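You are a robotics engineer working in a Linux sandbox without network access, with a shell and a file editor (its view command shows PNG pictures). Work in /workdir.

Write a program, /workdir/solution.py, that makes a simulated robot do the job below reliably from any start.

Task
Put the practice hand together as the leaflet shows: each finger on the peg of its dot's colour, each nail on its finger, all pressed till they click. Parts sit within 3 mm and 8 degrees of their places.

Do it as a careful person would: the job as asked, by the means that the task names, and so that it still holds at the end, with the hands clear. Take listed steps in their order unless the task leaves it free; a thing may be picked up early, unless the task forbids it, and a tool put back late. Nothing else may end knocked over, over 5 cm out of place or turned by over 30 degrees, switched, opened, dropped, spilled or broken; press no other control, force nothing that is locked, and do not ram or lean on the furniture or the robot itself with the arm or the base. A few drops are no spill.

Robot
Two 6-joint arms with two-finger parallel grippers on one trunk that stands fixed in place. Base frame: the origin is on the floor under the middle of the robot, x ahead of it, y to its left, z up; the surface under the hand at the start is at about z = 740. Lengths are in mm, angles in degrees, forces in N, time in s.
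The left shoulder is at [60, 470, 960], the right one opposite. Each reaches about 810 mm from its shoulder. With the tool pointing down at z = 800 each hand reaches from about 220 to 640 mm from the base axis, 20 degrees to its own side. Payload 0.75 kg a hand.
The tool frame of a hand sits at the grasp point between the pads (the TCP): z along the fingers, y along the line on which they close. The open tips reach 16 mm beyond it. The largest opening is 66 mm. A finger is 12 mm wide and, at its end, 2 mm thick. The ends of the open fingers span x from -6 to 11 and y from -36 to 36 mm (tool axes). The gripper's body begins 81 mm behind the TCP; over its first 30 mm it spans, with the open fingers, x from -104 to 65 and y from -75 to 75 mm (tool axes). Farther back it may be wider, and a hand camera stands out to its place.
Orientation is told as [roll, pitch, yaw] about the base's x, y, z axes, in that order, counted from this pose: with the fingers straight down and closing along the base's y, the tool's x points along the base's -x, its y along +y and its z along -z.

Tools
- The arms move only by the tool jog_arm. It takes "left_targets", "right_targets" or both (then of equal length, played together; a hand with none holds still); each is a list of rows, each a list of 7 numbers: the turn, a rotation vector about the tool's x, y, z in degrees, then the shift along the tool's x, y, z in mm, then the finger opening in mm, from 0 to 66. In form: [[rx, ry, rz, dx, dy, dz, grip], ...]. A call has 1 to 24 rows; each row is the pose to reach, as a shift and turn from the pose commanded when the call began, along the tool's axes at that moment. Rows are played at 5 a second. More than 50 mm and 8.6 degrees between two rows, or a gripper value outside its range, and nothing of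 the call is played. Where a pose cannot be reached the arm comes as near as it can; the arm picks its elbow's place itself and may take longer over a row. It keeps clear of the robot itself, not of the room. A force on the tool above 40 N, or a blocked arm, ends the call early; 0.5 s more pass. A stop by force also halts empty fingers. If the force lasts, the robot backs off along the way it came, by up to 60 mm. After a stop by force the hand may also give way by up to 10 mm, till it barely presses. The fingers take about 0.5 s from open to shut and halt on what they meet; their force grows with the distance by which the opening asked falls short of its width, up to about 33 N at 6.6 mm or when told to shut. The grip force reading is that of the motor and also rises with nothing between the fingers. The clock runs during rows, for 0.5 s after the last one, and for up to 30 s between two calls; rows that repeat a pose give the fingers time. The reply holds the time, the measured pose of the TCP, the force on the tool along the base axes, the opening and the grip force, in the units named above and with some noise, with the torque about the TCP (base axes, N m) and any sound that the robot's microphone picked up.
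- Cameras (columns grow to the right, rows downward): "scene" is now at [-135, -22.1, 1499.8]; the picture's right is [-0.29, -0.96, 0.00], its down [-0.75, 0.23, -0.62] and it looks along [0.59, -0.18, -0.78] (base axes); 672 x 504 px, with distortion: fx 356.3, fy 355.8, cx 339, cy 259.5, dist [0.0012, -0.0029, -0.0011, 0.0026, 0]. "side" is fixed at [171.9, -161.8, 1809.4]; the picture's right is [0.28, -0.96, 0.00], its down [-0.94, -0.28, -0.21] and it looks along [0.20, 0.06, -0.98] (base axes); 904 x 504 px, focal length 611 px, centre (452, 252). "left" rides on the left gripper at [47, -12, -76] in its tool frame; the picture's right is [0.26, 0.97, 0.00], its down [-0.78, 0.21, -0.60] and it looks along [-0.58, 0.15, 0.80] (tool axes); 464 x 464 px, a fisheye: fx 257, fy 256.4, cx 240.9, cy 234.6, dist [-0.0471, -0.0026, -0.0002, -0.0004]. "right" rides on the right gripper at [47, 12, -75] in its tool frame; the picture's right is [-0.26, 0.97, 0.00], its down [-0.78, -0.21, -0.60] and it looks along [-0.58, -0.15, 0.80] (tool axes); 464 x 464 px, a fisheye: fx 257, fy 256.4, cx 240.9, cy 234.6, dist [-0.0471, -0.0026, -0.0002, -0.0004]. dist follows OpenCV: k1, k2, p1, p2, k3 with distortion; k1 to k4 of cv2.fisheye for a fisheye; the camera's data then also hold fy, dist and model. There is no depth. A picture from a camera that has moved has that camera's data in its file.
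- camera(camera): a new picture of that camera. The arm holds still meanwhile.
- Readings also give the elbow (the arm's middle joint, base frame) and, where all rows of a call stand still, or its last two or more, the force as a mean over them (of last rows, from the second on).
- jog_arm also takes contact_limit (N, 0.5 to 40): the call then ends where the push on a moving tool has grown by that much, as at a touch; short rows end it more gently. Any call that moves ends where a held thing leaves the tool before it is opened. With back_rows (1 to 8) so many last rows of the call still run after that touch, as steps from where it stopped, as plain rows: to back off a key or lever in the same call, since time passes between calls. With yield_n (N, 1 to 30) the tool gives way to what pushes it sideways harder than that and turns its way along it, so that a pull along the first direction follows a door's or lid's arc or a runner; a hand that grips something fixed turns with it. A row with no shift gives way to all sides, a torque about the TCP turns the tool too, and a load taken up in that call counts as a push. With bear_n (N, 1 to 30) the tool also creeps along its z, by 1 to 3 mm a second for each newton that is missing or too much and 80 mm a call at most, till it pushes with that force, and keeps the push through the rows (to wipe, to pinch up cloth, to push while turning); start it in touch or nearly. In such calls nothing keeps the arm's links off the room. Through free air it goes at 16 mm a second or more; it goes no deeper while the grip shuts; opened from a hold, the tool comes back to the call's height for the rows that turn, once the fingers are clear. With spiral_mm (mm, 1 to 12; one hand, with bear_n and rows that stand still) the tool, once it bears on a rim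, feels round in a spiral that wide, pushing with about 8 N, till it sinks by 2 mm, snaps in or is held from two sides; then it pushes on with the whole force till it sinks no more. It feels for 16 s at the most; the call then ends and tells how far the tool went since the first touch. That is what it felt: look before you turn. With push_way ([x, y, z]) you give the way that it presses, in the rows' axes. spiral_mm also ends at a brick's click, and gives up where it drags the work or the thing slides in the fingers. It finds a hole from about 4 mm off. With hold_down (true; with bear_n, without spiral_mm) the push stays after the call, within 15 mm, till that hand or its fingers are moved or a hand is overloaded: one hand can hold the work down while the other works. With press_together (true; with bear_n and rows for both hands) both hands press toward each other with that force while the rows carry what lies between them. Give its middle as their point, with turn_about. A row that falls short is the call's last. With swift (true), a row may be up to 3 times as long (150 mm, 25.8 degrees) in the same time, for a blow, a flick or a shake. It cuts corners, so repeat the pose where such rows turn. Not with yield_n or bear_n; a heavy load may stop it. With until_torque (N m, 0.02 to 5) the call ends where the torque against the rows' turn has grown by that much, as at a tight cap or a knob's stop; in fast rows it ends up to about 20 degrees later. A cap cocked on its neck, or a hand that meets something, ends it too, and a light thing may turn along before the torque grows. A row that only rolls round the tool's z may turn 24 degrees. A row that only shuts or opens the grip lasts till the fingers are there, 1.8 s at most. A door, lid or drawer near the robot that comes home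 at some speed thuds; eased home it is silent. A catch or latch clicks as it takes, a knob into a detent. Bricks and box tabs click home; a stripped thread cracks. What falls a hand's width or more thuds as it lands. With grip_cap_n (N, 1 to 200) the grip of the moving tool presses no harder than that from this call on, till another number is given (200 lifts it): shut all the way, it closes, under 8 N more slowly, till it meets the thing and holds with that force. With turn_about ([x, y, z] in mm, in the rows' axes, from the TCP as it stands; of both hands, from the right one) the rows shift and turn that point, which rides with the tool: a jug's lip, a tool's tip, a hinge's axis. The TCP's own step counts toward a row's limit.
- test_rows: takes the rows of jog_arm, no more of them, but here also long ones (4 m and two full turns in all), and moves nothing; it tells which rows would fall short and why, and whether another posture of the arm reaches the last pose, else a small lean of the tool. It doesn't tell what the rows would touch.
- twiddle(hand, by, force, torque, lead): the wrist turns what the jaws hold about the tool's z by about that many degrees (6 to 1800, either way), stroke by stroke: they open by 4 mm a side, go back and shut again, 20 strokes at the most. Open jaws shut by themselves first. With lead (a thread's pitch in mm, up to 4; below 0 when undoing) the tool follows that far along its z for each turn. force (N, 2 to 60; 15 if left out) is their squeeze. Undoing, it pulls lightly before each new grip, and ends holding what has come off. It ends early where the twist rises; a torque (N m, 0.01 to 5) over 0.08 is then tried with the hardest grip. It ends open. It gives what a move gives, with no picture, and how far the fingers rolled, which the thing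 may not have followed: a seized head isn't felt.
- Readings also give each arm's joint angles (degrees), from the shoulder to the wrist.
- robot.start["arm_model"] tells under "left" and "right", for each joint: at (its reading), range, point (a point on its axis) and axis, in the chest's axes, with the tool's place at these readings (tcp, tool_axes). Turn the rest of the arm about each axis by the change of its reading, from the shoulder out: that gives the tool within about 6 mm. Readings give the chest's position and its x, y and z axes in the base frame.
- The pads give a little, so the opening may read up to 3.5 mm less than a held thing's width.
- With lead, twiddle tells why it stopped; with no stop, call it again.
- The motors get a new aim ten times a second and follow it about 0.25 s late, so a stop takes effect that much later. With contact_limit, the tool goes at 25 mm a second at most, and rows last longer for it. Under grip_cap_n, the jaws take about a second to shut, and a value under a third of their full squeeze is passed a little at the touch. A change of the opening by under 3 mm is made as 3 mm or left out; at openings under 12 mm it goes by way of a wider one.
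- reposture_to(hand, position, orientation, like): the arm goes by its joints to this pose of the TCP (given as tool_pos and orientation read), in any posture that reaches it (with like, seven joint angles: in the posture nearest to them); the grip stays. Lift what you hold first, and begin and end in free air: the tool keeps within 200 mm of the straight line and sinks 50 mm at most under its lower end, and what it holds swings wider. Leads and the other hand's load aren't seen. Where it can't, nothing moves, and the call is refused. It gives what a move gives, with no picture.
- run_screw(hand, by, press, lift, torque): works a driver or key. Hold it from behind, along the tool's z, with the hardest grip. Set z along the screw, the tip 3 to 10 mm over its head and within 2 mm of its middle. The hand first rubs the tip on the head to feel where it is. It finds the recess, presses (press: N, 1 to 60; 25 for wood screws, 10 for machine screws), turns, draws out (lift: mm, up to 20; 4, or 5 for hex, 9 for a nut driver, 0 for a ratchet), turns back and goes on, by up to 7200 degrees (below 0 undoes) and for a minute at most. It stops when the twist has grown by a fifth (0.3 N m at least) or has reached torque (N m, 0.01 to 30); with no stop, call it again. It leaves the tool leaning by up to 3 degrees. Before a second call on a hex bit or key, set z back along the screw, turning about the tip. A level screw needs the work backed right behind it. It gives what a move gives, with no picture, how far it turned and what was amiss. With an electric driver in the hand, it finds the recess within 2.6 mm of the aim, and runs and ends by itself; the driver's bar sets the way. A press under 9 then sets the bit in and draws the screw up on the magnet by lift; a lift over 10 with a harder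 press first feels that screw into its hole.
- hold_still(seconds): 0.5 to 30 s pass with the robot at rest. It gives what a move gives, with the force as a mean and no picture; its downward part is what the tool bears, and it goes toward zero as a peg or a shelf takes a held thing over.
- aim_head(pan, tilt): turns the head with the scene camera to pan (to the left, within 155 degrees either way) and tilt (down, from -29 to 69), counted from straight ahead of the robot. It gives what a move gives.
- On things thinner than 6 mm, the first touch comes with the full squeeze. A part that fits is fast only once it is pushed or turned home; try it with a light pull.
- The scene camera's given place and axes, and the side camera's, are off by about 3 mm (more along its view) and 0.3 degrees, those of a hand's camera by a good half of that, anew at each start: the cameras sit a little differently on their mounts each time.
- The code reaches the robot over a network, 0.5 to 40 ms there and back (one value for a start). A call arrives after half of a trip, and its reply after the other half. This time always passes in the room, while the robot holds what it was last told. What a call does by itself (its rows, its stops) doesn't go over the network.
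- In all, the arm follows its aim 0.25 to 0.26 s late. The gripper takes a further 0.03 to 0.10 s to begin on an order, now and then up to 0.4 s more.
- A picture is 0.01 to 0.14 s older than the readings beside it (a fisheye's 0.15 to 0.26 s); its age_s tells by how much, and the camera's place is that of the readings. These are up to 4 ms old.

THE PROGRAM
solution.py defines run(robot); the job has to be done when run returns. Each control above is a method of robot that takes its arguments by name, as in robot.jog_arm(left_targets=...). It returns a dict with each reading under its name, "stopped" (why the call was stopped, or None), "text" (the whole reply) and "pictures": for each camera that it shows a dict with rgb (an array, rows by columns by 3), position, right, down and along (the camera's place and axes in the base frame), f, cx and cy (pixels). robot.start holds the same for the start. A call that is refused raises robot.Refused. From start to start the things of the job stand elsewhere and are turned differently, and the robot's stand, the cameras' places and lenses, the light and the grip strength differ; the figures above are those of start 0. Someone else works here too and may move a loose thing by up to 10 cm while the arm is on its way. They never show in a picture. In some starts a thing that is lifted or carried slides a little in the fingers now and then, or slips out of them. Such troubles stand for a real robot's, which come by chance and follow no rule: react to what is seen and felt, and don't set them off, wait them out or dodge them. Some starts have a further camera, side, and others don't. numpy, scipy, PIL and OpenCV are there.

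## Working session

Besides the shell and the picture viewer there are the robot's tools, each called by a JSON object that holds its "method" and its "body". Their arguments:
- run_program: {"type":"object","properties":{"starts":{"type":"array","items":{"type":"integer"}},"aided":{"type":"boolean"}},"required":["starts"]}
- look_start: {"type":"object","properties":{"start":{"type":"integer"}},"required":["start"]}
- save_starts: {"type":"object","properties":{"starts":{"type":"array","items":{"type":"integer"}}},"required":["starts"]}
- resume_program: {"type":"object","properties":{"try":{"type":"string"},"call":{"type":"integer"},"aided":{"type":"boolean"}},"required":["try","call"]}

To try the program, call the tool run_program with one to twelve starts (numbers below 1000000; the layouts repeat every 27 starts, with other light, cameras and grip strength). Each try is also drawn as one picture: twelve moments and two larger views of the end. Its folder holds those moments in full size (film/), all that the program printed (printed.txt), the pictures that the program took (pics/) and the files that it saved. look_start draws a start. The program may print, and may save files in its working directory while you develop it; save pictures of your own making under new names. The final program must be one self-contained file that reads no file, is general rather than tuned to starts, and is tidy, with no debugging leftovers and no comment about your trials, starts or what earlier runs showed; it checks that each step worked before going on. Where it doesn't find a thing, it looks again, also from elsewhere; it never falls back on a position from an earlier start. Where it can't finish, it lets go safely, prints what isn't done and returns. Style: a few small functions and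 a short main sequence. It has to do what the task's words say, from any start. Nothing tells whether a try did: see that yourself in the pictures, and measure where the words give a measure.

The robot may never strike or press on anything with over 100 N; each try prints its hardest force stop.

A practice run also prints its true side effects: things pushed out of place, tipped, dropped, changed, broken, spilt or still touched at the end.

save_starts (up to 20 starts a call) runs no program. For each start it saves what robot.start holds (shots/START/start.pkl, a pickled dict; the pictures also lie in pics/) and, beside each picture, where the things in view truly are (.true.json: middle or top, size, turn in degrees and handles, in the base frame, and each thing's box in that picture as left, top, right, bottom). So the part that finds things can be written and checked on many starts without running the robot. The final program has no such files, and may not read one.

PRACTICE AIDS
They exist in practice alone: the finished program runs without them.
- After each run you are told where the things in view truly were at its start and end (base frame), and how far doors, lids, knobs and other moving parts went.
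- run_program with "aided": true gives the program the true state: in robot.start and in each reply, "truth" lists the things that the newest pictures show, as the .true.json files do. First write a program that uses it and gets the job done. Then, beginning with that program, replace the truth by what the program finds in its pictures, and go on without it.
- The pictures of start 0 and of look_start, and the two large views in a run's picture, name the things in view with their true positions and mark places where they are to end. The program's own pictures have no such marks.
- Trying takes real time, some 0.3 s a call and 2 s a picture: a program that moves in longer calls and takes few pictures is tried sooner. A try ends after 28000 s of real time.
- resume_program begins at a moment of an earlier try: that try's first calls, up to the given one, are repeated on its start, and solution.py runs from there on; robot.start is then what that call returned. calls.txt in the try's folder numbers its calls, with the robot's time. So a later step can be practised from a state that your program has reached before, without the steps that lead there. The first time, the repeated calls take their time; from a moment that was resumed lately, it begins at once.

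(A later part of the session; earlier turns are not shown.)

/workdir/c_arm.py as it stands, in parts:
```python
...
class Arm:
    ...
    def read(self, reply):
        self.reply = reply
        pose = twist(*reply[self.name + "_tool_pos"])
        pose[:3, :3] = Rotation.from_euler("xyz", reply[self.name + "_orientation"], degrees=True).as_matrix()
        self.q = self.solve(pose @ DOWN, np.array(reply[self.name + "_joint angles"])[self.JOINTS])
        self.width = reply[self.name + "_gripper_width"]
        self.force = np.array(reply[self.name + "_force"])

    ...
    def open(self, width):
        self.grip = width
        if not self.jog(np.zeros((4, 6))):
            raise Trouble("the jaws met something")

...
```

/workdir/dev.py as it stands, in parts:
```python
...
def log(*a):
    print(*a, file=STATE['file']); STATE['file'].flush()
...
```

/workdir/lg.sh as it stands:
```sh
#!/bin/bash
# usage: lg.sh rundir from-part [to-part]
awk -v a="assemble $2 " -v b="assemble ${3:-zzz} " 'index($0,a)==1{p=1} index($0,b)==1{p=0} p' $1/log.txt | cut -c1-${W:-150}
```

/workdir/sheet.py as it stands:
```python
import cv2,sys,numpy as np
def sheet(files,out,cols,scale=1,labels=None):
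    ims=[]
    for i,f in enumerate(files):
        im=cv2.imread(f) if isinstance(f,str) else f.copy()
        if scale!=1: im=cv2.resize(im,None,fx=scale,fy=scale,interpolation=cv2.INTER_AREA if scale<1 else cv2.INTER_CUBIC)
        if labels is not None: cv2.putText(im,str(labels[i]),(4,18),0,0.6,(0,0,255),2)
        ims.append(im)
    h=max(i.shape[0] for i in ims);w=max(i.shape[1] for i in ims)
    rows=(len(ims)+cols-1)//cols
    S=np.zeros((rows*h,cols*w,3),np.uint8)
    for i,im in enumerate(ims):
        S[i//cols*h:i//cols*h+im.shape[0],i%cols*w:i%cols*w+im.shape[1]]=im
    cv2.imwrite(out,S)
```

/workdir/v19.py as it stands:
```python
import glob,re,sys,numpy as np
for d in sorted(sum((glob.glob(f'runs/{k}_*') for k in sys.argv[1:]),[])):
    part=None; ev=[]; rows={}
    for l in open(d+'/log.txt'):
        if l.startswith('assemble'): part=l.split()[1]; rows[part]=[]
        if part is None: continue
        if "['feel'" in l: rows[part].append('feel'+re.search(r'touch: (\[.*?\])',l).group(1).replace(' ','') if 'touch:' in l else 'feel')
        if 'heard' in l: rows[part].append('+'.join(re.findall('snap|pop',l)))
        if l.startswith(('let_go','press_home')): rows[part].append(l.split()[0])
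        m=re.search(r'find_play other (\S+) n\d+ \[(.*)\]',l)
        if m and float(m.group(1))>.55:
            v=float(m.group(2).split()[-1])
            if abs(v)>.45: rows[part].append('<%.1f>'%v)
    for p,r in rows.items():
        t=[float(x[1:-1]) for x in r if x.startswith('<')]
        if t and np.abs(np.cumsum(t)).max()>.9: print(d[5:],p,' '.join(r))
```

{"method": "run_program", "body": {"starts": [2027,2032,2033,2034,2035,2036,2037,2038,2039,2040,2041,2042]}}

```text
start 2027: the program ran to its end; ended at 1262 s after 703 calls; force stops 0; side effects: none; picture: runs/051_start2027/film.png
truly, at the start (base frame, mm): practice thumb middle [639.0, 135.0, 748.0], turned 174.0 degrees; red false nail middle [336.0, -493.0, 768.0], turned -66.0 degrees; practice index finger middle [320.0, 290.0, 748.0], turned 127.0 degrees; pink false nail middle [401.0, -394.0, 768.0], turned -104.0 degrees; practice middle finger middle [327.0, 123.0, 748.0], turned 9.0 degrees; white false nail middle [356.0, -460.0, 768.0], turned -120.0 degrees; practice ring finger middle [506.0, 89.0, 748.0], turned -137.0 degrees; purple false nail middle [312.0, -526.0, 768.0], turned -136.0 degrees; practice little finger middle [408.0, 95.0, 748.0], turned -68.0 degrees; teal false nail middle [380.0, -426.0, 768.0], turned -152.0 degrees; practice hand base middle [470.0, -150.0, 766.0], turned -90.0 degrees
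truly, at the end (base frame, mm): practice thumb middle [484.0, -71.0, 762.0], turned -89.0 degrees; red false nail middle [470.0, -48.0, 764.0], turned -89.0 degrees; practice index finger middle [418.0, -115.0, 762.0], turned -90.0 degrees; pink false nail middle [386.0, -103.0, 764.0], turned -90.0 degrees; practice middle finger middle [405.0, -147.0, 762.0], turned -90.0 degrees; white false nail middle [365.0, -144.0, 764.0], turned -91.0 degrees; practice ring finger middle [412.0, -180.0, 762.0], turned -90.0 degrees; purple false nail middle [376.0, -188.0, 764.0], turned -89.0 degrees; practice little finger middle [430.0, -209.0, 762.0], turned -89.0 degrees; teal false nail middle [405.0, -222.0, 764.0], turned -90.0 degrees; nail holder middle [360.0, -464.0, 755.0], turned -124.0 degrees
all ten parts are in place and have clicked

start 2032: the program ran to its end; ended at 1092 s after 623 calls; force stops 0; side effects: none; picture: runs/051_start2032/film.png
truly, at the start (base frame, mm): practice thumb middle [324.0, -13.0, 748.0], turned -26.0 degrees; red false nail middle [521.0, -546.0, 768.0], turned -1.0 degrees; practice index finger middle [301.0, 192.0, 748.0], turned 42.0 degrees; pink false nail middle [460.0, -444.0, 768.0], turned -39.0 degrees; practice middle finger middle [407.0, -12.0, 748.0], turned -8.0 degrees; white false nail middle [500.0, -513.0, 768.0], turned -55.0 degrees; practice ring finger middle [561.0, 157.0, 748.0], turned 49.0 degrees; purple false nail middle [540.0, -581.0, 768.0], turned -71.0 degrees; practice little finger middle [478.0, 271.0, 748.0], turned 152.0 degrees; teal false nail middle [480.0, -477.0, 768.0], turned -87.0 degrees; practice hand base middle [470.0, -200.0, 766.0], turned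 -90.0 degrees
truly, at the end (base frame, mm): practice thumb middle [486.0, -120.0, 762.0], turned -90.0 degrees; red false nail middle [473.0, -97.0, 764.0], turned -90.0 degrees; practice index finger middle [420.0, -163.0, 762.0], turned -91.0 degrees; pink false nail middle [388.0, -151.0, 764.0], turned -91.0 degrees; practice middle finger middle [406.0, -196.0, 762.0], turned -90.0 degrees; white false nail middle [366.0, -193.0, 764.0], turned -90.0 degrees; practice ring finger middle [412.0, -229.0, 762.0], turned -91.0 degrees; purple false nail middle [376.0, -236.0, 764.0], turned -91.0 degrees; practice little finger middle [431.0, -258.0, 762.0], turned -90.0 degrees; teal false nail middle [405.0, -271.0, 764.0], turned -91.0 degrees
all ten parts are in place and have clicked

start 2033: the program ran to its end; ended at 1069 s after 598 calls; force stops 0; side effects: none; picture: runs/051_start2033/film.png
truly, at the start (base frame, mm): practice thumb middle [472.0, 9.0, 748.0], turned 18.0 degrees; red false nail middle [332.0, -543.0, 768.0], turned -69.0 degrees; practice index finger middle [350.0, 205.0, 748.0], turned -127.0 degrees; pink false nail middle [403.0, -447.0, 768.0], turned -107.0 degrees; practice middle finger middle [316.0, 6.0, 748.0], turned 106.0 degrees; white false nail middle [355.0, -511.0, 768.0], turned -123.0 degrees; practice ring finger middle [470.0, 158.0, 748.0], turned 132.0 degrees; purple false nail middle [308.0, -575.0, 768.0], turned -139.0 degrees; practice little finger middle [319.0, 80.0, 748.0], turned 115.0 degrees; teal false nail middle [380.0, -479.0, 768.0], turned -155.0 degrees; practice hand base middle [420.0, -200.0, 766.0], turned -90.0 degrees
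truly, at the end (base frame, mm): practice thumb middle [436.0, -120.0, 762.0], turned -91.0 degrees; red false nail middle [423.0, -97.0, 764.0], turned -91.0 degrees; practice index finger middle [369.0, -164.0, 762.0], turned -90.0 degrees; pink false nail middle [337.0, -152.0, 764.0], turned -91.0 degrees; practice middle finger middle [356.0, -196.0, 762.0], turned -89.0 degrees; white false nail middle [316.0, -194.0, 764.0], turned -89.0 degrees; practice ring finger middle [362.0, -229.0, 762.0], turned -90.0 degrees; purple false nail middle [326.0, -236.0, 764.0], turned -91.0 degrees; practice little finger middle [381.0, -258.0, 762.0], turned -90.0 degrees; teal false nail middle [355.0, -271.0, 764.0], turned -91.0 degrees; nail holder middle [360.0, -515.0, 755.0], turned -127.0 degrees
index: it is not where it was
all ten parts are in place and have clicked

start 2034: the program ran to its end; ended at 1194 s after 657 calls; force stops 0; side effects: none; picture: runs/051_start2034/film.png
truly, at the start (base frame, mm): practice thumb middle [467.0, 107.0, 748.0], turned 164.0 degrees; red false nail middle [340.0, -485.0, 768.0], turned -33.0 degrees; practice index finger middle [357.0, 312.0, 748.0], turned 7.0 degrees; pink false nail middle [342.0, -366.0, 768.0], turned -71.0 degrees; practice middle finger middle [291.0, 109.0, 748.0], turned 21.0 degrees; white false nail middle [339.0, -446.0, 768.0], turned -87.0 degrees; practice ring finger middle [254.0, 248.0, 748.0], turned 171.0 degrees; purple false nail middle [338.0, -525.0, 768.0], turned -103.0 degrees; practice little finger middle [378.0, 64.0, 748.0], turned 149.0 degrees; teal false nail middle [341.0, -405.0, 768.0], turned -119.0 degrees; practice hand base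 middle [420.0, -150.0, 766.0], turned -90.0 degrees
truly, at the end (base frame, mm): practice thumb middle [436.0, -70.0, 762.0], turned -90.0 degrees; red false nail middle [422.0, -47.0, 764.0], turned -90.0 degrees; practice index finger middle [369.0, -114.0, 762.0], turned -90.0 degrees; pink false nail middle [337.0, -102.0, 764.0], turned -89.0 degrees; practice middle finger middle [356.0, -146.0, 762.0], turned -90.0 degrees; white false nail middle [316.0, -143.0, 764.0], turned -90.0 degrees; practice ring finger middle [362.0, -179.0, 762.0], turned -90.0 degrees; purple false nail middle [326.0, -187.0, 764.0], turned -89.0 degrees; practice little finger middle [381.0, -208.0, 762.0], turned -90.0 degrees; teal false nail middle [355.0, -221.0, 764.0], turned -91.0 degrees; nail holder middle [346.0, -446.0, 755.0], turned -91.0 degrees
all ten parts are in place and have clicked

start 2035: the program ran to its end; ended at 1118 s after 613 calls; force stops 0; side effects: none; picture: runs/051_start2035/film.png
truly, at the start (base frame, mm): practice thumb middle [462.0, -66.0, 748.0], turned -90.0 degrees; red false nail middle [354.0, -639.0, 768.0], turned -16.0 degrees; practice index finger middle [593.0, 63.0, 748.0], turned 9.0 degrees; pink false nail middle [321.0, -524.0, 768.0], turned -54.0 degrees; practice middle finger middle [398.0, 49.0, 748.0], turned -2.0 degrees; white false nail middle [342.0, -601.0, 768.0], turned -70.0 degrees; practice ring finger middle [551.0, -126.0, 748.0], turned -78.0 degrees; purple false nail middle [364.0, -677.0, 768.0], turned -86.0 degrees; practice little finger middle [415.0, 171.0, 748.0], turned 50.0 degrees; teal false nail middle [332.0, -562.0, 768.0], turned -102.0 degrees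; practice hand base middle [420.0, -300.0, 766.0], turned -90.0 degrees; practice hand leaflet middle [716.0, -418.0, 873.0], turned -99.0 degrees
truly, at the end (base frame, mm): practice thumb middle [436.0, -220.0, 762.0], turned -92.0 degrees; red false nail middle [423.0, -197.0, 764.0], turned -91.0 degrees; practice index finger middle [369.0, -264.0, 762.0], turned -90.0 degrees; pink false nail middle [337.0, -252.0, 764.0], turned -92.0 degrees; practice middle finger middle [356.0, -296.0, 762.0], turned -90.0 degrees; white false nail middle [316.0, -293.0, 764.0], turned -90.0 degrees; practice ring finger middle [362.0, -329.0, 762.0], turned -90.0 degrees; purple false nail middle [326.0, -336.0, 764.0], turned -91.0 degrees; practice little finger middle [381.0, -358.0, 762.0], turned -90.0 degrees; teal false nail middle [355.0, -371.0, 764.0], turned -91.0 degrees; nail holder middle [349.0, -600.0, 755.0], turned -75.0 degrees
index: it is not where it was
index: it is not where it was
index: it is not where it was
all ten parts are in place and have clicked

start 2036: the program ran to its end; ended at 1173 s after 643 calls; force stops 0; side effects: none; picture: runs/051_start2036/film.png
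truly, at the start (base frame, mm): practice thumb middle [425.0, 89.0, 748.0], turned 106.0 degrees; red false nail middle [443.0, -610.0, 768.0], turned -52.0 degrees; practice index finger middle [421.0, 244.0, 748.0], turned 144.0 degrees; pink false nail middle [482.0, -498.0, 768.0], turned -90.0 degrees; practice middle finger middle [235.0, 44.0, 748.0], turned 86.0 degrees; white false nail middle [455.0, -573.0, 768.0], turned -106.0 degrees; practice ring finger middle [525.0, 80.0, 748.0], turned 22.0 degrees; purple false nail middle [428.0, -647.0, 768.0], turned -122.0 degrees; practice little finger middle [534.0, -35.0, 748.0], turned 119.0 degrees; teal false nail middle [469.0, -534.0, 768.0], turned -138.0 degrees; practice hand base middle [420.0, -250.0, 766.0], turned -90.0 degrees
truly, at the end (base frame, mm): practice thumb middle [436.0, -170.0, 762.0], turned -90.0 degrees; red false nail middle [422.0, -147.0, 764.0], turned -90.0 degrees; practice index finger middle [369.0, -214.0, 762.0], turned -89.0 degrees; pink false nail middle [337.0, -203.0, 764.0], turned -90.0 degrees; practice middle finger middle [356.0, -246.0, 762.0], turned -90.0 degrees; white false nail middle [316.0, -243.0, 764.0], turned -91.0 degrees; practice ring finger middle [362.0, -278.0, 762.0], turned -91.0 degrees; purple false nail middle [326.0, -285.0, 764.0], turned -93.0 degrees; practice little finger middle [381.0, -308.0, 762.0], turned -90.0 degrees; teal false nail middle [355.0, -321.0, 764.0], turned -90.0 degrees; nail holder middle [460.0, -575.0, 755.0], turned -109.0 degrees
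all ten parts are in place and have clicked

start 2037: the program ran to its end; ended at 1124 s after 614 calls; force stops 0; side effects: none; picture: runs/051_start2037/film.png
truly, at the start (base frame, mm): practice thumb middle [473.0, 64.0, 748.0], turned 128.0 degrees; red false nail middle [286.0, -533.0, 768.0], turned -54.0 degrees; practice index finger middle [343.0, 223.0, 748.0], turned -86.0 degrees; pink false nail middle [330.0, -422.0, 768.0], turned -92.0 degrees; practice middle finger middle [238.0, 16.0, 748.0], turned -49.0 degrees; white false nail middle [300.0, -496.0, 768.0], turned -108.0 degrees; practice ring finger middle [238.0, 124.0, 748.0], turned -83.0 degrees; purple false nail middle [270.0, -569.0, 768.0], turned -124.0 degrees; practice little finger middle [348.0, 46.0, 748.0], turned 99.0 degrees; teal false nail middle [316.0, -458.0, 768.0], turned -140.0 degrees; practice hand base middle [420.0, -200.0, 766.0], turned -90.0 degrees
truly, at the end (base frame, mm): practice thumb middle [436.0, -120.0, 762.0], turned -90.0 degrees; red false nail middle [423.0, -97.0, 764.0], turned -90.0 degrees; practice index finger middle [370.0, -163.0, 762.0], turned -90.0 degrees; pink false nail middle [338.0, -152.0, 764.0], turned -90.0 degrees; practice middle finger middle [356.0, -196.0, 762.0], turned -90.0 degrees; white false nail middle [316.0, -192.0, 764.0], turned -92.0 degrees; practice ring finger middle [362.0, -228.0, 762.0], turned -91.0 degrees; purple false nail middle [326.0, -236.0, 764.0], turned -90.0 degrees; practice little finger middle [381.0, -257.0, 762.0], turned -91.0 degrees; teal false nail middle [355.0, -270.0, 764.0], turned -92.0 degrees; nail holder middle [305.0, -499.0, 755.0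], turned -112.0 degrees
all ten parts are in place and have clicked

start 2038: the program ran to its end; ended at 1048 s after 590 calls; force stops 0; side effects: none; picture: runs/051_start2038/film.png
truly, at the start (base frame, mm): practice thumb middle [492.0, -49.0, 748.0], turned 176.0 degrees; red false nail middle [492.0, -576.0, 768.0], turned -31.0 degrees; practice index finger middle [490.0, 95.0, 748.0], turned -177.0 degrees; pink false nail middle [490.0, -457.0, 768.0], turned -69.0 degrees; practice middle finger middle [231.0, -27.0, 748.0], turned 9.0 degrees; white false nail middle [490.0, -537.0, 768.0], turned -85.0 degrees; practice ring finger middle [327.0, 211.0, 748.0], turned 112.0 degrees; purple false nail middle [491.0, -616.0, 768.0], turned -101.0 degrees; practice little finger middle [412.0, 128.0, 748.0], turned 126.0 degrees; teal false nail middle [491.0, -496.0, 768.0], turned -117.0 degrees; practice hand base middle [420.0, -250.0, 766.0], turned -90.0 degrees; practice hand leaflet middle [688.0, -132.0, 873.0], turned -86.0 degrees
truly, at the end (base frame, mm): practice thumb middle [436.0, -170.0, 762.0], turned -90.0 degrees; red false nail middle [423.0, -147.0, 764.0], turned -90.0 degrees; practice index finger middle [370.0, -213.0, 762.0], turned -90.0 degrees; pink false nail middle [338.0, -202.0, 764.0], turned -90.0 degrees; practice middle finger middle [357.0, -245.0, 762.0], turned -90.0 degrees; white false nail middle [317.0, -242.0, 764.0], turned -90.0 degrees; practice ring finger middle [362.0, -279.0, 762.0], turned -90.0 degrees; purple false nail middle [326.0, -287.0, 764.0], turned -90.0 degrees; practice little finger middle [381.0, -308.0, 762.0], turned -90.0 degrees; teal false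 nail middle [355.0, -321.0, 764.0], turned -91.0 degrees; nail holder middle [498.0, -537.0, 755.0], turned -89.0 degrees
all ten parts are in place and have clicked

start 2039: the program ran to its end; ended at 957 s after 546 calls; force stops 0; side effects: none; picture: runs/051_start2039/film.png
truly, at the start (base frame, mm): practice thumb middle [319.0, 147.0, 748.0], turned -127.0 degrees; red false nail middle [604.0, -588.0, 768.0], turned -4.0 degrees; practice index finger middle [510.0, 158.0, 748.0], turned -20.0 degrees; pink false nail middle [548.0, -483.0, 768.0], turned -42.0 degrees; practice middle finger middle [516.0, -26.0, 748.0], turned 149.0 degrees; white false nail middle [584.0, -554.0, 768.0], turned -58.0 degrees; practice ring finger middle [360.0, 41.0, 748.0], turned 110.0 degrees; purple false nail middle [621.0, -624.0, 768.0], turned -74.0 degrees; practice little finger middle [330.0, -176.0, 748.0], turned -49.0 degrees; teal false nail middle [566.0, -517.0, 768.0], turned -90.0 degrees; practice hand base middle [520.0, -250.0, 766.0], turned -90.0 degrees
truly, at the end (base frame, mm): practice thumb middle [536.0, -170.0, 762.0], turned -90.0 degrees; red false nail middle [522.0, -148.0, 764.0], turned -89.0 degrees; practice index finger middle [469.0, -214.0, 762.0], turned -90.0 degrees; pink false nail middle [437.0, -202.0, 764.0], turned -90.0 degrees; practice middle finger middle [456.0, -246.0, 762.0], turned -90.0 degrees; white false nail middle [416.0, -243.0, 764.0], turned -90.0 degrees; practice ring finger middle [462.0, -279.0, 762.0], turned -90.0 degrees; purple false nail middle [426.0, -286.0, 764.0], turned -91.0 degrees; practice little finger middle [481.0, -308.0, 762.0], turned -90.0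 degrees; teal false nail middle [455.0, -321.0, 764.0], turned -90.0 degrees
white: the nails do not show on the holder
all ten parts are in place and have clicked

start 2040: the program ran to its end; ended at 1051 s after 591 calls; force stops 0; side effects: none; picture: runs/051_start2040/film.png
truly, at the start (base frame, mm): practice thumb middle [371.0, 166.0, 748.0], turned -36.0 degrees; red false nail middle [461.0, -514.0, 768.0], turned -9.0 degrees; practice index finger middle [334.0, 51.0, 748.0], turned -88.0 degrees; pink false nail middle [413.0, -405.0, 768.0], turned -47.0 degrees; practice middle finger middle [465.0, 29.0, 748.0], turned 80.0 degrees; white false nail middle [444.0, -478.0, 768.0], turned -63.0 degrees; practice ring finger middle [226.0, -25.0, 748.0], turned 154.0 degrees; purple false nail middle [476.0, -551.0, 768.0], turned -79.0 degrees; practice little finger middle [482.0, 142.0, 748.0], turned -165.0 degrees; teal false nail middle [429.0, -441.0, 768.0], turned -95.0 degrees; practice hand base middle [420.0, -200.0, 766.0], turned -90.0 degrees; practice hand leaflet middle [718.0, -228.0, 873.0], turned -78.0 degrees
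truly, at the end (base frame, mm): practice thumb middle [436.0, -120.0, 762.0], turned -90.0 degrees; red false nail middle [422.0, -97.0, 764.0], turned -89.0 degrees; practice index finger middle [369.0, -164.0, 762.0], turned -90.0 degrees; pink false nail middle [337.0, -152.0, 764.0], turned -90.0 degrees; practice middle finger middle [356.0, -196.0, 762.0], turned -90.0 degrees; white false nail middle [316.0, -192.0, 764.0], turned -90.0 degrees; practice ring finger middle [362.0, -229.0, 762.0], turned -90.0 degrees; purple false nail middle [326.0, -236.0, 764.0], turned -89.0 degrees; practice little finger middle [381.0, -258.0, 762.0], turned -90.0 degrees; teal false nail middle [355.0, -271.0, 764.0], turned -91.0 degrees; nail holder middle [451.0, -475.0, 755.0], turned -67.0 degrees
all ten parts are in place and have clicked

start 2041: the program ran to its end; ended at 1012 s after 556 calls; force stops 0; side effects: none; picture: runs/051_start2041/film.png
truly, at the start (base frame, mm): practice thumb middle [242.0, -46.0, 748.0], turned 169.0 degrees; red false nail middle [353.0, -596.0, 768.0], turned -33.0 degrees; practice index finger middle [357.0, 206.0, 748.0], turned -2.0 degrees; pink false nail middle [354.0, -477.0, 768.0], turned -71.0 degrees; practice middle finger middle [500.0, 70.0, 748.0], turned -163.0 degrees; white false nail middle [352.0, -557.0, 768.0], turned -87.0 degrees; practice ring finger middle [349.0, 57.0, 748.0], turned -112.0 degrees; purple false nail middle [352.0, -636.0, 768.0], turned -103.0 degrees; practice little finger middle [395.0, -62.0, 748.0], turned -41.0 degrees; teal false nail middle [354.0, -516.0, 768.0], turned -119.0 degrees; practice hand base middle [420.0, -300.0, 766.0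], turned -90.0 degrees; practice hand leaflet middle [734.0, -294.0, 873.0], turned -77.0 degrees
truly, at the end (base frame, mm): practice thumb middle [436.0, -220.0, 762.0], turned -90.0 degrees; red false nail middle [422.0, -198.0, 764.0], turned -89.0 degrees; practice index finger middle [369.0, -263.0, 762.0], turned -90.0 degrees; pink false nail middle [337.0, -252.0, 764.0], turned -91.0 degrees; practice middle finger middle [356.0, -296.0, 762.0], turned -90.0 degrees; white false nail middle [316.0, -293.0, 764.0], turned -89.0 degrees; practice ring finger middle [362.0, -329.0, 762.0], turned -90.0 degrees; purple false nail middle [326.0, -336.0, 764.0], turned -91.0 degrees; practice little finger middle [381.0, -358.0, 762.0], turned -90.0 degrees; teal false nail middle [355.0, -371.0, 764.0], turned -92.0 degrees; nail holder middle [358.0, -557.0, 755.0], turned -91.0 degrees
all ten parts are in place and have clicked

start 2042: the program ran to its end; ended at 1162 s after 649 calls; force stops 0; side effects: none; picture: runs/051_start2042/film.png
truly, at the start (base frame, mm): practice thumb middle [548.0, 8.0, 748.0], turned 58.0 degrees; red false nail middle [376.0, -525.0, 768.0], turned -54.0 degrees; practice index finger middle [479.0, 134.0, 748.0], turned -68.0 degrees; pink false nail middle [421.0, -415.0, 768.0], turned -92.0 degrees; practice middle finger middle [323.0, -17.0, 748.0], turned -59.0 degrees; white false nail middle [390.0, -489.0, 768.0], turned -108.0 degrees; practice ring finger middle [335.0, 111.0, 748.0], turned 110.0 degrees; purple false nail middle [360.0, -562.0, 768.0], turned -124.0 degrees; practice little finger middle [388.0, 242.0, 748.0], turned 120.0 degrees; teal false nail middle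 [406.0, -451.0, 768.0], turned -140.0 degrees; practice hand base middle [470.0, -200.0, 766.0], turned -90.0 degrees; practice hand leaflet middle [726.0, -102.0, 873.0], turned -95.0 degrees
truly, at the end (base frame, mm): practice thumb middle [486.0, -120.0, 762.0], turned -90.0 degrees; red false nail middle [472.0, -97.0, 764.0], turned -90.0 degrees; practice index finger middle [419.0, -163.0, 762.0], turned -90.0 degrees; pink false nail middle [387.0, -152.0, 764.0], turned -90.0 degrees; practice middle finger middle [406.0, -196.0, 762.0], turned -90.0 degrees; white false nail middle [366.0, -193.0, 764.0], turned -90.0 degrees; practice ring finger middle [412.0, -229.0, 762.0], turned -90.0 degrees; purple false nail middle [376.0, -236.0, 764.0], turned -90.0 degrees; practice little finger middle [431.0, -258.0, 762.0], turned -90.0 degrees; teal false nail middle [405.0, -271.0, 764.0], turned -90.0 degrees; nail holder middle [398.0, -491.0, 755.0], turned -113.0 degrees
thumb: it is not where it was
all ten parts are in place and have clicked
```

```bash
cd /workdir && python3 v19.py 051; python3 v22.py 051 | head -6; W=190 ./lg.sh runs/051_start2035 index middle | grep -vE " mv " | head -70
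```

```text
051_start2027 thumb let_go press_home snap <1.0>
051_start2035 red <-0.7> pop snap <-0.8> let_go press_home snap
051_start2036 red <0.9> <0.5> let_go press_home snap pop snap
051_start2036 teal <-0.5> <-0.5> let_go press_home snap
051_start2037 teal <1.0> let_go press_home snap
051_start2038 middle let_go press_home snap <-1.0>
051_start2038 red <-0.6> <0.8> pop <0.9> let_go snap press_home snap
051_start2040 red <-0.5> pop <-1.1> let_go snap press_home snap
051_start2042 red <-0.7> <0.6> pop snap <-0.8> <-1.4> <1.1> <-1.0> <0.8> feel[-0.6,0.1,-5.4] let_go press_home snap
103
white 23 direct ok 11 feel 1 feel ok 1
pink 22 direct ok 12 feel 0 feel ok 0
red 22 direct ok 11 feel 1 feel ok 1
teal 17 direct ok 12 feel 0 feel ok 0
purple 19 direct ok 12 feel 0 feel ok 0
assemble index call 71 clock 107.8 real 102
   rectangle 250 0.22 [ 420. -302.  740.    0.    0.    0.]
   [20] survey base 0.98 n145 [-0.57  0.55  0.   -0.   -0.   -0.28]
   rectangle 52 0.29 [ 347.28 -606.33  740.      0.      0.     12.  ]
fetch index call 74 clock 114.2 real 107
locate index call 74 clock 114.2 real 107
  look_at [ 546. -132.] right
   [21] look other 0.50 n8 [0. 0. 0. 0. 0. 0.]
   [21] read_dot ring 0.99 n72 [ 0. -0.  0.  0.  0.  0.]
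calibrate left call 77 clock 126.5 real 115
   [22] calibrate base 0.89 n288 [ 3.29 -4.11 -4.45  2.25 -2.81  0.8 ]
   [23] calibrate base 0.87 n236 [-0.56  0.09  0.39 -0.01 -0.03 -0.03]
   [24] calibrate base 0.84 n209 [ 0.38 -2.54 -0.2  -0.02  0.41 -0.38]
   [25] calibrate base 0.90 n247 [-0.93  0.78 -0.18  0.1   0.1  -0.08]
  look_at [418. 168.] left
   [26] look other 0.50 n8 [0. 0. 0. 0. 0. 0.]
   [26] read_dot little 0.99 n64 [0. 0. 0. 0. 0. 0.]
  look_at [398.  52.] right
   [27] look other 0.50 n8 [0. 0. 0. 0. 0. 0.]
   [27] read_dot middle 0.99 n83 [ 0.  0.  0.  0.  0. -0.]
   [27] read_dot little 0.99 n53 [ 0. -0.  0.  0.  0.  0.]
  look_at [594.  58.] left
   [28] look other 0.50 n8 [0. 0. 0. 0. 0. 0.]
   [28] read_dot index 0.99 n73 [0. 0. 0. 0. 0. 0.]
   at [600.3  93.2 739.2   0.    0.   79.2] []
plan_relay index call 96 clock 166.4 real 141
   plan left cost 3.6 tool [592.2  63.9 758.5  -0.  -41.  -70.8] open 37.5 release [452.4 -75.6 759.3   0.  -41.  -30. ] lie [426.7 -60.8 740.    0.    0.  150. ]
pick_up index left call 96 clock 166.4 real 141
   [29] refit other 0.78 n104 [-1.6  -1.11 -1.83 -0.    0.03  0.44]
   [29] refit other 0.79 n103 [-1.47 -1.04 -1.24  0.45  0.61 -0.57]
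   [30] refit other 0.54 n112 [-0.4   0.13  0.16  0.02  0.08  0.07]
   [30] refit other 0.54 n111 [-0.34 -0.01 -0.32  1.22  0.32 -0.1 ]
TROUBLE it is not where it was call 101
   rectangle 250 0.23 [ 420. -298.  740.    0.    0.    0.]
   [31] survey base 0.97 n145 [-0.6  -3.44  0.   -0.01 -0.   -0.28]
   rectangle 52 0.31 [ 347.28 -606.33  740.      0.      0.     12.  ]
is_in_place index call 107 clock 184.9 real 156
   [32] find_hand base 0.97 n352 [ 0.04  1.14 -0.32  0.02  0.01  0.14]
   [32] find_hand base 0.97 n352 [-0.   -0.    0.    0.02  0.01 -0.  ]
   [32] is_in_place index 0.05 n143 [-2.43  0.24 -0.32 -0.02 -0.22 -0.12]
   -> False clicks 1 of 1 askew [0. 0.] []
fetch index call 109 clock 189.8 real 159
locate index call 109 clock 189.8 real 159
  look_at [594.  58.] left
   [33] look other 0.50 n8 [0. 0. 0. 0. 0. 0.]
   [33] read_dot index 0.99 n71 [ 0.  0.  0.  0.  0. -0.]
   at [600.9  93.3 739.1   0.    0.   79.3] []
plan_relay index call 112 clock 200.2 real 166
   plan left cost 3.7 tool [592.8  64.  758.5   0.  -41.  -70.7] open 37.5 release [452.4 -75.6 759.4   0.  -41.  -30. ] lie [426.7 -60.8 740.    0.    0.  150. ]
pick_up index left call 112 clock 200.2 real 167
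   [34] refit other 0.72 n103 [-2.99 -1.94 -1.54 -0.01  0.05  0.22]
   [34] refit other 0.78 n102 [-1.81 -1.2  -1.49  0.5   0.78 -0.61]
   [35] refit other 0.52 n113 [-0.47  0.1   0.09 -0.    0.05  0.28]
   [35] refit other 0.50 n114 [ 0.44 -0.02  0.25 -0.65 -0.04 -0.29]
TROUBLE it is not where it was call 117
   rectangle 250 0.23 [ 420. -300.  740.    0.    0.    0.]
   [36] survey base 0.96 n145 [-0.57 -1.39  0.   -0.01 -0.   -0.26]
   rectangle 52 0.28 [ 347.28 -606.33  740.      0.      0.     12.  ]
is_in_place index call 123 clock 218.5 real 179
   [37] find_hand base 0.97 n360 [-0.25  0.95 -0.57 -0.05  0.05  0.05]
   [37] find_hand base 0.97 n360 [-0.   -0.   -0.   -0.05  0.05 -0.  ]
   [37] is_in_place index 0.03 n143 [-2.11 -0.15 -0.27  0.01 -0.2   0.07]
   -> False clicks 1 of 1 askew [0. 0.] []
fetch index call 125 clock 223.2 real 181
locate index call 125 clock 223.2 real 181
  look_at [594.  60.] left
   [38] look other 0.50 n8 [0. 0. 0. 0. 0. 0.]
   [38] read_dot index 0.99 n75 [ 0. -0.  0.  0.  0. -0.]
   at [599.7  93.1 739.5   0.    0.   79. ] []
plan_relay index call 128 clock 233.8 real 188
```

```bash
cd /workdir && W=190 ./lg.sh runs/051_start2039 white pink | head -30; cat ov.py
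```

```text
assemble white call 300 clock 546.2 real 425
fetch white call 300 clock 546.2 real 425
take_from_holder white call 300 clock 546.2 real 425
         mv travel r miss [-3.73 -0.9  -4.58] st 541 want [-30.19  11.54 -23.93] short [ 0.12 -0.28 -0.4   0.11 -0.13 -0.13] trim [-0.03 -0.07  0.05  0.11  0.11 -0.06] slack [0.15 0.11 0.2  
TROUBLE the nails do not show on the holder call 302
         mv travel r miss [-2.23  0.48 -0.21] st 417 want [-47.35 -54.01  40.11] short [ 0.21  0.17 -0.22  0.13 -0.14  0.28] trim [-0.03 -0.07  0.05  0.11  0.11 -0.06] slack [0.15 0.11 0.2  
   rectangle 250 0.16 [ 526.05 -248.17  740.      0.      0.      3.  ]
   [70] survey base 0.89 n206 [-0.59 -2.1   0.    0.01 -0.01 -3.04]
   rectangle 52 0.15 [ 601.06 -555.12  740.      0.      0.     21.  ]
is_in_place white call 307 clock 556.2 real 432
         mv travel r miss [1.07 1.29 1.26] st 419 want [90.25 33.97 -0.8 ] short [ 0.04  0.05  0.21 -0.27 -0.    0.12] trim [-0.03 -0.07  0.05  0.11  0.11 -0.06] slack [0.15 0.11 0.2  0.15 0
   [71] find_hand base 0.88 n492 [ 0.03 -0.45 -0.27 -0.01  0.03  0.05]
   [71] find_hand base 0.88 n492 [ 0.   -0.02  0.   -0.    0.03 -0.  ]
   [71] find_play other 0.84 n74 [-0.05  0.05 -0.    0.    0.    0.15]
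   [71] is_in_place white 0.53 n40 [ 1.27  0.58  0.1  -0.01  0.03 -0.35]
   -> False clicks 5 of 5 askew [-0.  0.] []
fetch white call 309 clock 561.9 real 435
take_from_holder white call 309 clock 561.9 real 435
         mv travel r miss [-0.08 -2.03 -0.14] st 553 want [-42.2  24.3 -44. ] short [ 0.15  0.01 -0.04  0.17  0.12 -0.16] trim [-0.03 -0.07  0.05  0.11  0.11 -0.06] slack [0.15 0.11 0.2  0.1
   [72] find_holder other 1.00 n281 [ 0.27  0.63  1.57 -0.16 -0.1   0.75]
         mv take_from_holder r miss [-0.58 -0.31  0.02] st 547 want [ 0.72 -0.12  2.52] short [ 0.02  0.22 -0.43  0.07  0.32 -0.16] trim [-0.03 -0.03 -0.03  0.12  0.18 -0.09] slack [0.15 0.0
   [73] find_holder other 0.97 n296 [ 0.99  1.1   0.27 -0.17 -0.14  0.02]
         mv take_from_holder r miss [0.07 0.29 1.27] st 546 want [0.02 1.33 0.02] short [ 0.02  0.06  0.14 -0.14 -0.26  0.14] trim [-0.03 -0.01 -0.03  0.12  0.12 -0.06] slack [0.15 0.09 0.13
   [74] find_holder other 0.93 n286 [ 0.11  1.19  0.12 -0.14 -0.05 -0.06]
take_hold right call 315 clock 569.5 real 440
         mv creep r miss [-1.43  0.19 -0.54] st 546 want [0.04 0.88 0.37] short [ 0.04  0.22 -0.55 -0.12  0.27  0.13] trim [-0.03  0.03 -0.16  0.1   0.18 -0.03] slack [0.15 0.12 0.06 0.17 0.
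         mv creep r miss [-0.66 -0.09  0.04] st 546 want [ 0.04  0.22 -0.55] short [ 0.07 -0.02  0.04 -0.14 -0.22  0.18] trim [-0.03  0.03 -0.15  0.07  0.13  0.  ] slack [0.15 0.12 0.05 0.19
         mv take_hold r miss [ 0.7  -0.09  0.69] st 547 want [-0.   -0.37 -0.09] short [-0.03 -0.04  0.23  0.07 -0.12 -0.02] trim [-0.03  0.02 -0.15  0.07  0.11  0.  ] slack [0.15 0.13 0.05 
         mv take_hold r miss [-0.21  0.28  0.69] st 547 want [-0.03 -0.5   0.1 ] short [-0.02  0.11 -0.08 -0.03 -0.04 -0.05] trim [-0.03  0.04 -0.15  0.07  0.1   0.  ] slack [0.15 0.11 0.05 
         mv take_hold r miss [0.76 0.19 0.72] st 548 want [-0.02 -0.51 -0.3 ] short [-0.03  0.14 -0.12 -0.    0.27  0.07] trim [-0.03  0.07 -0.18  0.07  0.16  0.  ] slack [0.15 0.09 0.07 0.1
import sys,glob
from sheet import sheet
f=sorted(glob.glob(sys.argv[1]+'/ov_*.jpg'))
if len(sys.argv)>2: f=[x for x in f if eval(sys.argv[2],dict(i=int(x.split('ov_')[1][:3]),t=x.split('ov_')[1][4:-4]))]
cols=int(sys.argv[3]) if len(sys.argv)>3 else 4
sheet(f,'view/a.png',cols,min(1,1800/cols/928),[x.split('ov_')[1][:-4] for x in f])
```

```bash
cd /workdir && W=190 ./lg.sh runs/051_start2035 index middle | grep -E "refit|plan |TROUBLE|width" | tail -14; grep -E "rectangle 52" runs/051_start2039/log.txt; python3 ov.py runs/051_start2035 "i in (29,30,34,35)" 2
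```

```text
   [40] refit other 0.53 n111 [-1.01 -0.41 -0.01  0.02  0.06  0.36]
   [40] refit other 0.53 n111 [-0.8  -0.39 -0.62  1.05  0.38 -0.17]
TROUBLE it is not where it was call 133
   plan left cost 3.7 tool [595.   86.2 755.7   0.   30.  109.5] open 37.5 release [432.4 -64.  756.6   0.   30.  150. ] lie [426.7 -60.8 740.    0.    0.  150. ]
   [44] refit other 0.90 n126 [-1.05  0.48 -0.37 -0.    0.08  0.15]
   [44] refit other 0.90 n125 [-0.57  0.03 -1.82  0.23  1.26 -0.01]
   [45] refit other 0.91 n145 [-0.25 -0.63 -0.26 -0.    0.09 -0.01]
   [45] refit other 0.97 n143 [-0.5   0.05 -1.34  0.05  0.81  0.02]
   width 17.4 off [-0.07 -1.66  0.03  0.52  0.05  0.08]
   [47] refit other 1.00 n141 [ 0.43 -0.27 -0.03 -0.03 -0.02 -0.12]
   [47] refit other 1.00 n143 [ 0.07 -0.02  0.41 -0.29 -0.84  0.07]
   [48] refit other 0.98 n162 [ 0.69 -0.52  0.16 -0.01 -0.03 -0.02]
   [48] refit other 0.98 n162 [ 0.05  0.01  0.14 -0.01 -0.39  0.04]
   width 17.4 off [-0.32 -0.21 -0.4   0.02  0.14  0.11]
   rectangle 52 0.16 [ 588.42 -555.69  740.      0.      0.     21.  ]
   rectangle 52 0.16 [ 588.42 -555.69  740.      0.      0.     21.  ]
   rectangle 52 0.15 [ 601.06 -555.12  740.      0.      0.     21.  ]
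   rectangle 52 0.17 [ 601.06 -555.12  740.      0.      0.     21.  ]
   rectangle 52 0.15 [ 588.42 -555.69  740.      0.      0.     21.  ]
   rectangle 52 0.15 [ 601.06 -555.12  740.      0.      0.     21.  ]
```

View /workdir/view/a.png

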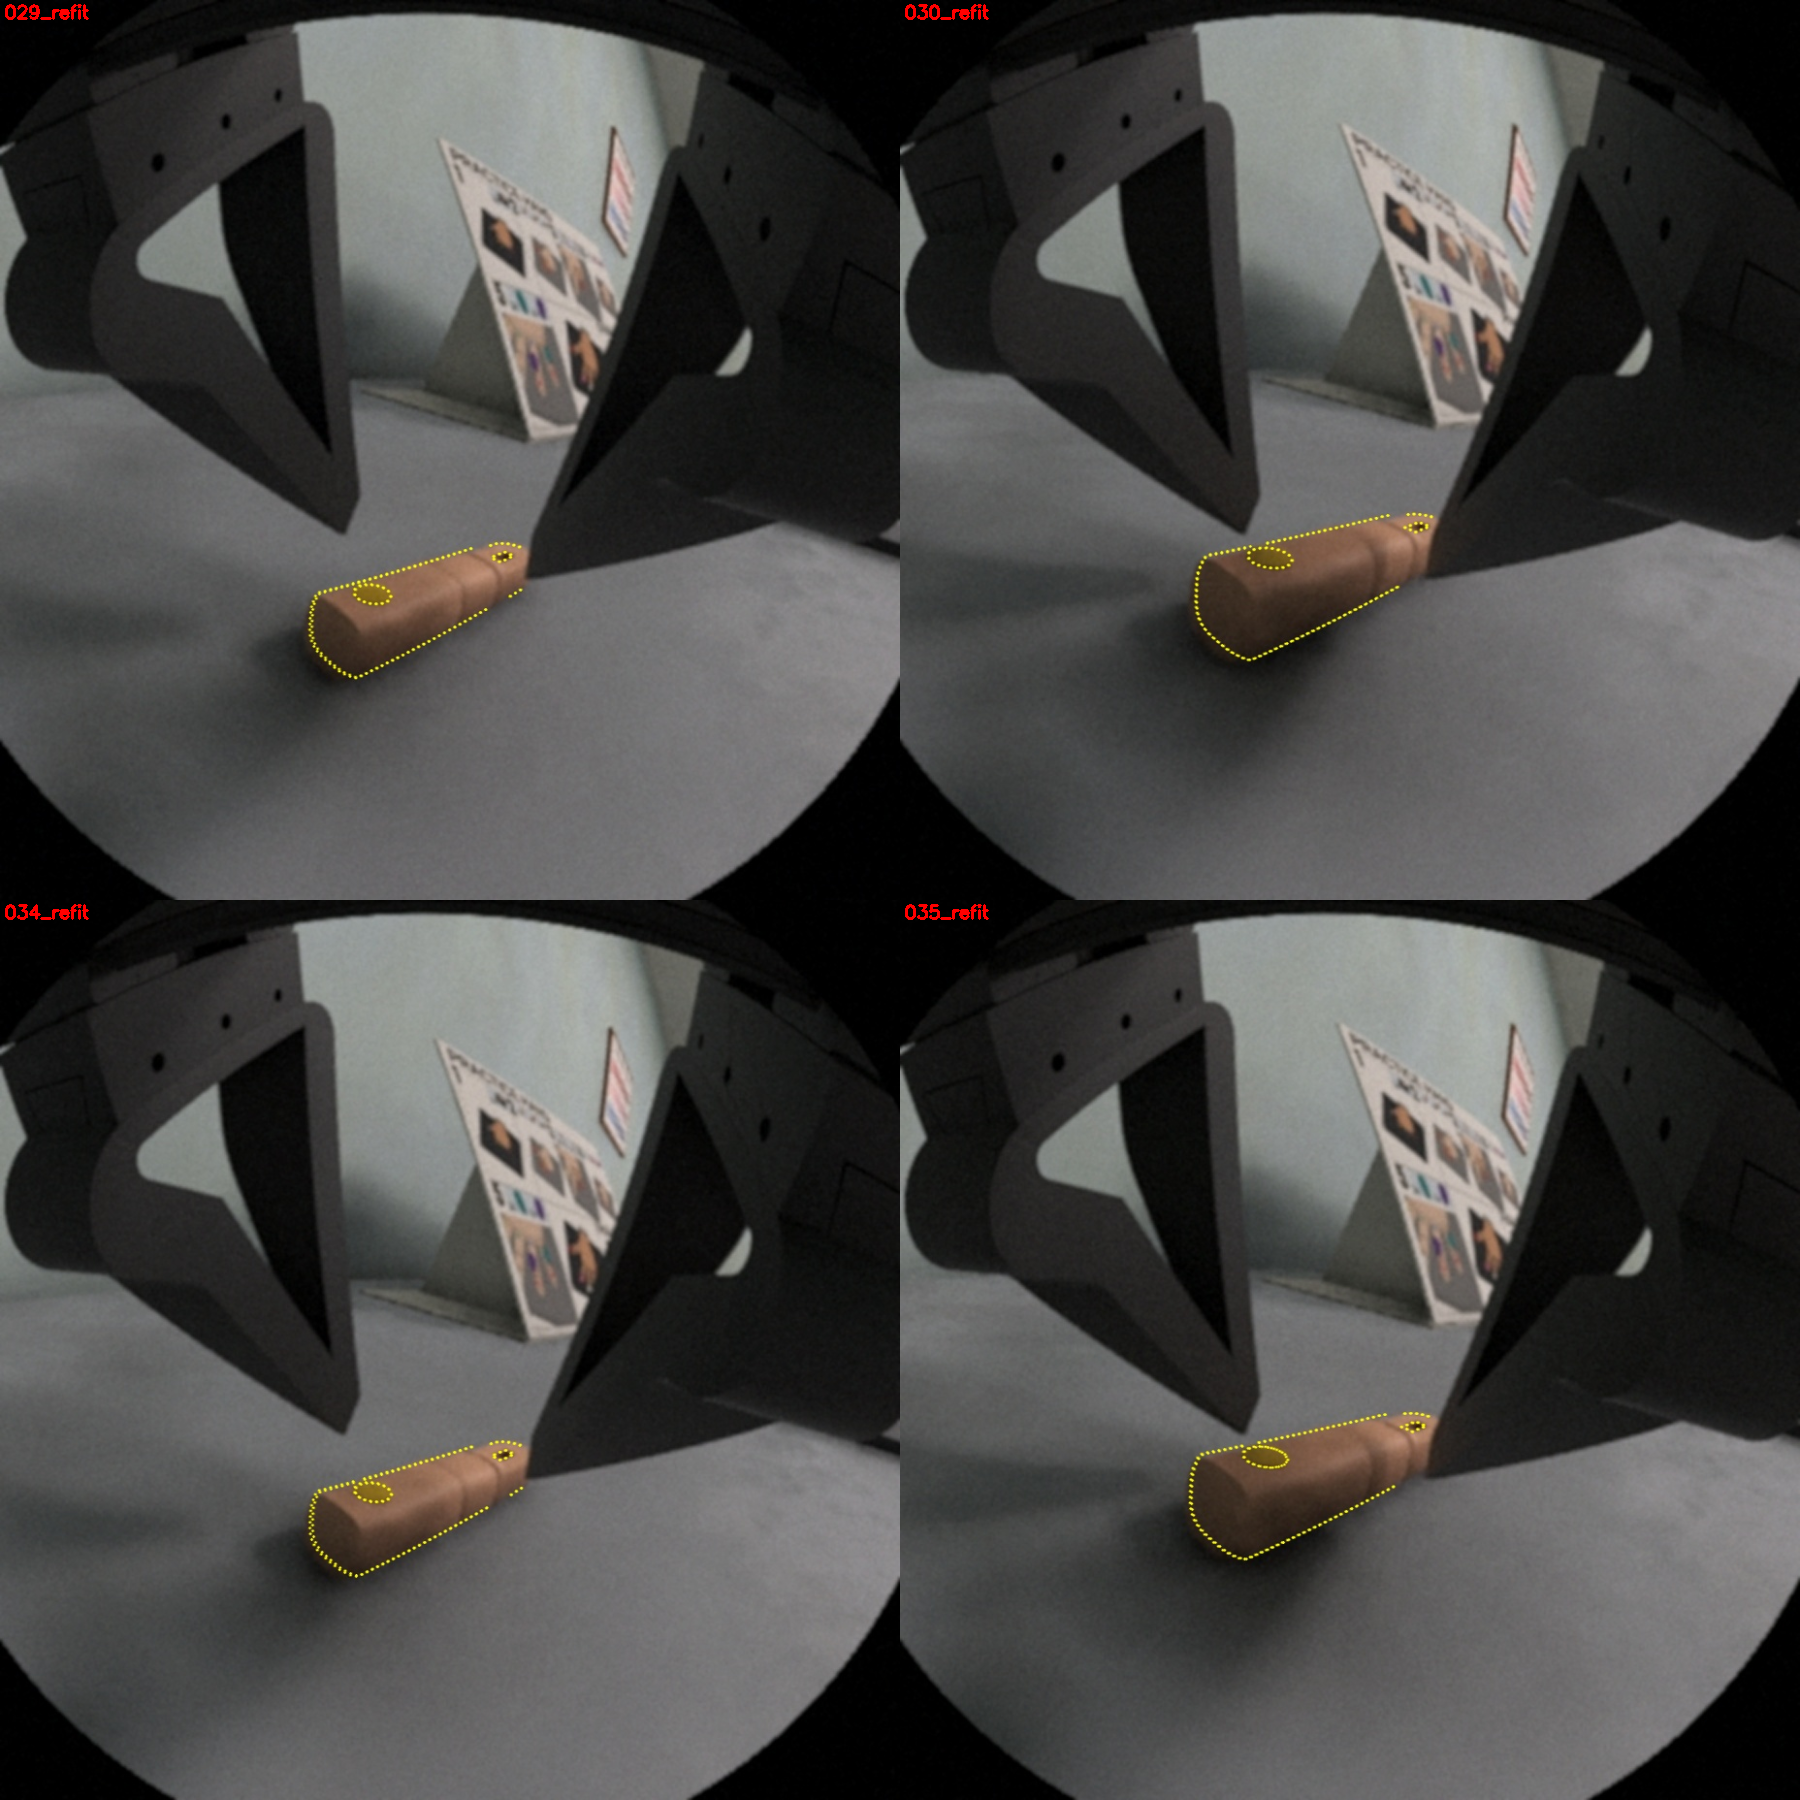

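```bash
cd /workdir && cat > v23.py <<'E'
import glob,re,sys,numpy as np
S=[];T=[]
for d in sorted(sum((glob.glob(f'runs/{k}_*') for k in sys.argv[1:]),[])):
    L=open(d+'/log.txt').read().split('\n'); part=None
    for i,l in enumerate(L):
        if l.startswith('pick_up'): part=l.split()[1]
        if ' refit other' in l and ' refit other' in L[i+1]:
            s=max(float(x.split()[3]) for x in L[i:i+2])
            (T if L[i+2].startswith('TROUBLE it is not where') else S).append((s,part,d[5:]))
print('failed',sorted(T)); print('passed',sorted(S)[:15], len(S))
E
python3 v23.py 046 047 048 049 050 051; sed -n '300,304p' runs/051_start2039/calls.txt | cut -c1-150; ls runs/051_start2039/pics | grep png | sed -n '66,80p'
```

```text
failed [(0.0, 'index', '046_start2009'), (0.0, 'index', '047_start2018'), (0.0, 'index', '048_start2027'), (0.0, 'index', '050_start2027'), (0.0, 'thumb', '046_start2000'), (0.0, 'thumb', '047_start2003'), (0.03, 'thumb', '051_start2042'), (0.16, 'thumb', '048_start2025'), (0.18, 'index', '051_start2033'), (0.21, 'ring', '046_start2011'), (0.5, 'thumb', '049_start2003'), (0.52, 'index', '051_start2035'), (0.53, 'index', '051_start2035'), (0.54, 'index', '051_start2035')]
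passed [(0.48, 'pink', '050_start2028'), (0.52, 'red', '050_start2029'), (0.53, 'white', '049_start2028'), (0.55, 'pink', '050_start2028'), (0.55, 'red', '050_start2029'), (0.58, 'index', '046_start2008'), (0.61, 'white', '049_start2028'), (0.62, 'purple', '049_start2010'), (0.68, 'thumb', '049_start2003'), (0.71, 'thumb', '046_start2003'), (0.72, 'thumb', '046_start2003'), (0.73, 'thumb', '047_start2000'), (0.75, 'index', '051_start2035'), (0.75, 'pink', '046_start2010'), (0.76, 'purple', '049_start2010')] 1218
300 546.2 s camera
301 549.5 s jog_arm
302 549.5 s camera
303 550.3 s reposture_to
304 551.2 s jog_arm
300_right.png
303_right.png
305_right.png
313_right.png
315_right.png
317_right.png
323_right.png
327_right.png
342_right.png
344_right.png
350_scene.png
352_right.png
354_right.png
356_right.png
358_right.png
```

```bash
cd /workdir && python3 - <<'E'
import glob,os
f=sorted(glob.glob('runs/051_start2039/pics/*.png'),key=lambda x:int(os.path.basename(x).split('_')[0]))
f=[x for x in f if not os.path.basename(x).startswith('000')]
c=[int(l.split()[0]) for l in open('runs/051_start2039/calls.txt') if l.split()[-1]=='camera' or ' camera' in l]
print(len(f),len(c))
for a,b in zip(c,f):
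    if 298<a<312: print(a,b)
E
```

```text
120 120
300 runs/051_start2039/pics/342_right.png
302 runs/051_start2039/pics/344_right.png
307 runs/051_start2039/pics/350_scene.png
309 runs/051_start2039/pics/352_right.png
311 runs/051_start2039/pics/354_right.png
```

```bash
cd /workdir && python3 - <<'E'
from sheet import sheet
import cv2,numpy as np
d='runs/051_start2039/pics/'
a=[cv2.resize(cv2.imread(d+n)[::-1,::-1],None,fx=1.9,fy=1.9) for n in ('344_right.png','354_right.png')]
s=cv2.imread(d+'350_scene.png'); s=cv2.resize(s,None,fx=a[0].shape[1]*2/s.shape[1]*.7,fy=a[0].shape[1]*2/s.shape[1]*.7)
top=np.hstack(a); pad=np.zeros((s.shape[0],top.shape[1],3),np.uint8); pad[:,:s.shape[1]]=s
cv2.imwrite('view/a.png',np.vstack([top,pad]))
E
```

```text
(no output)
```

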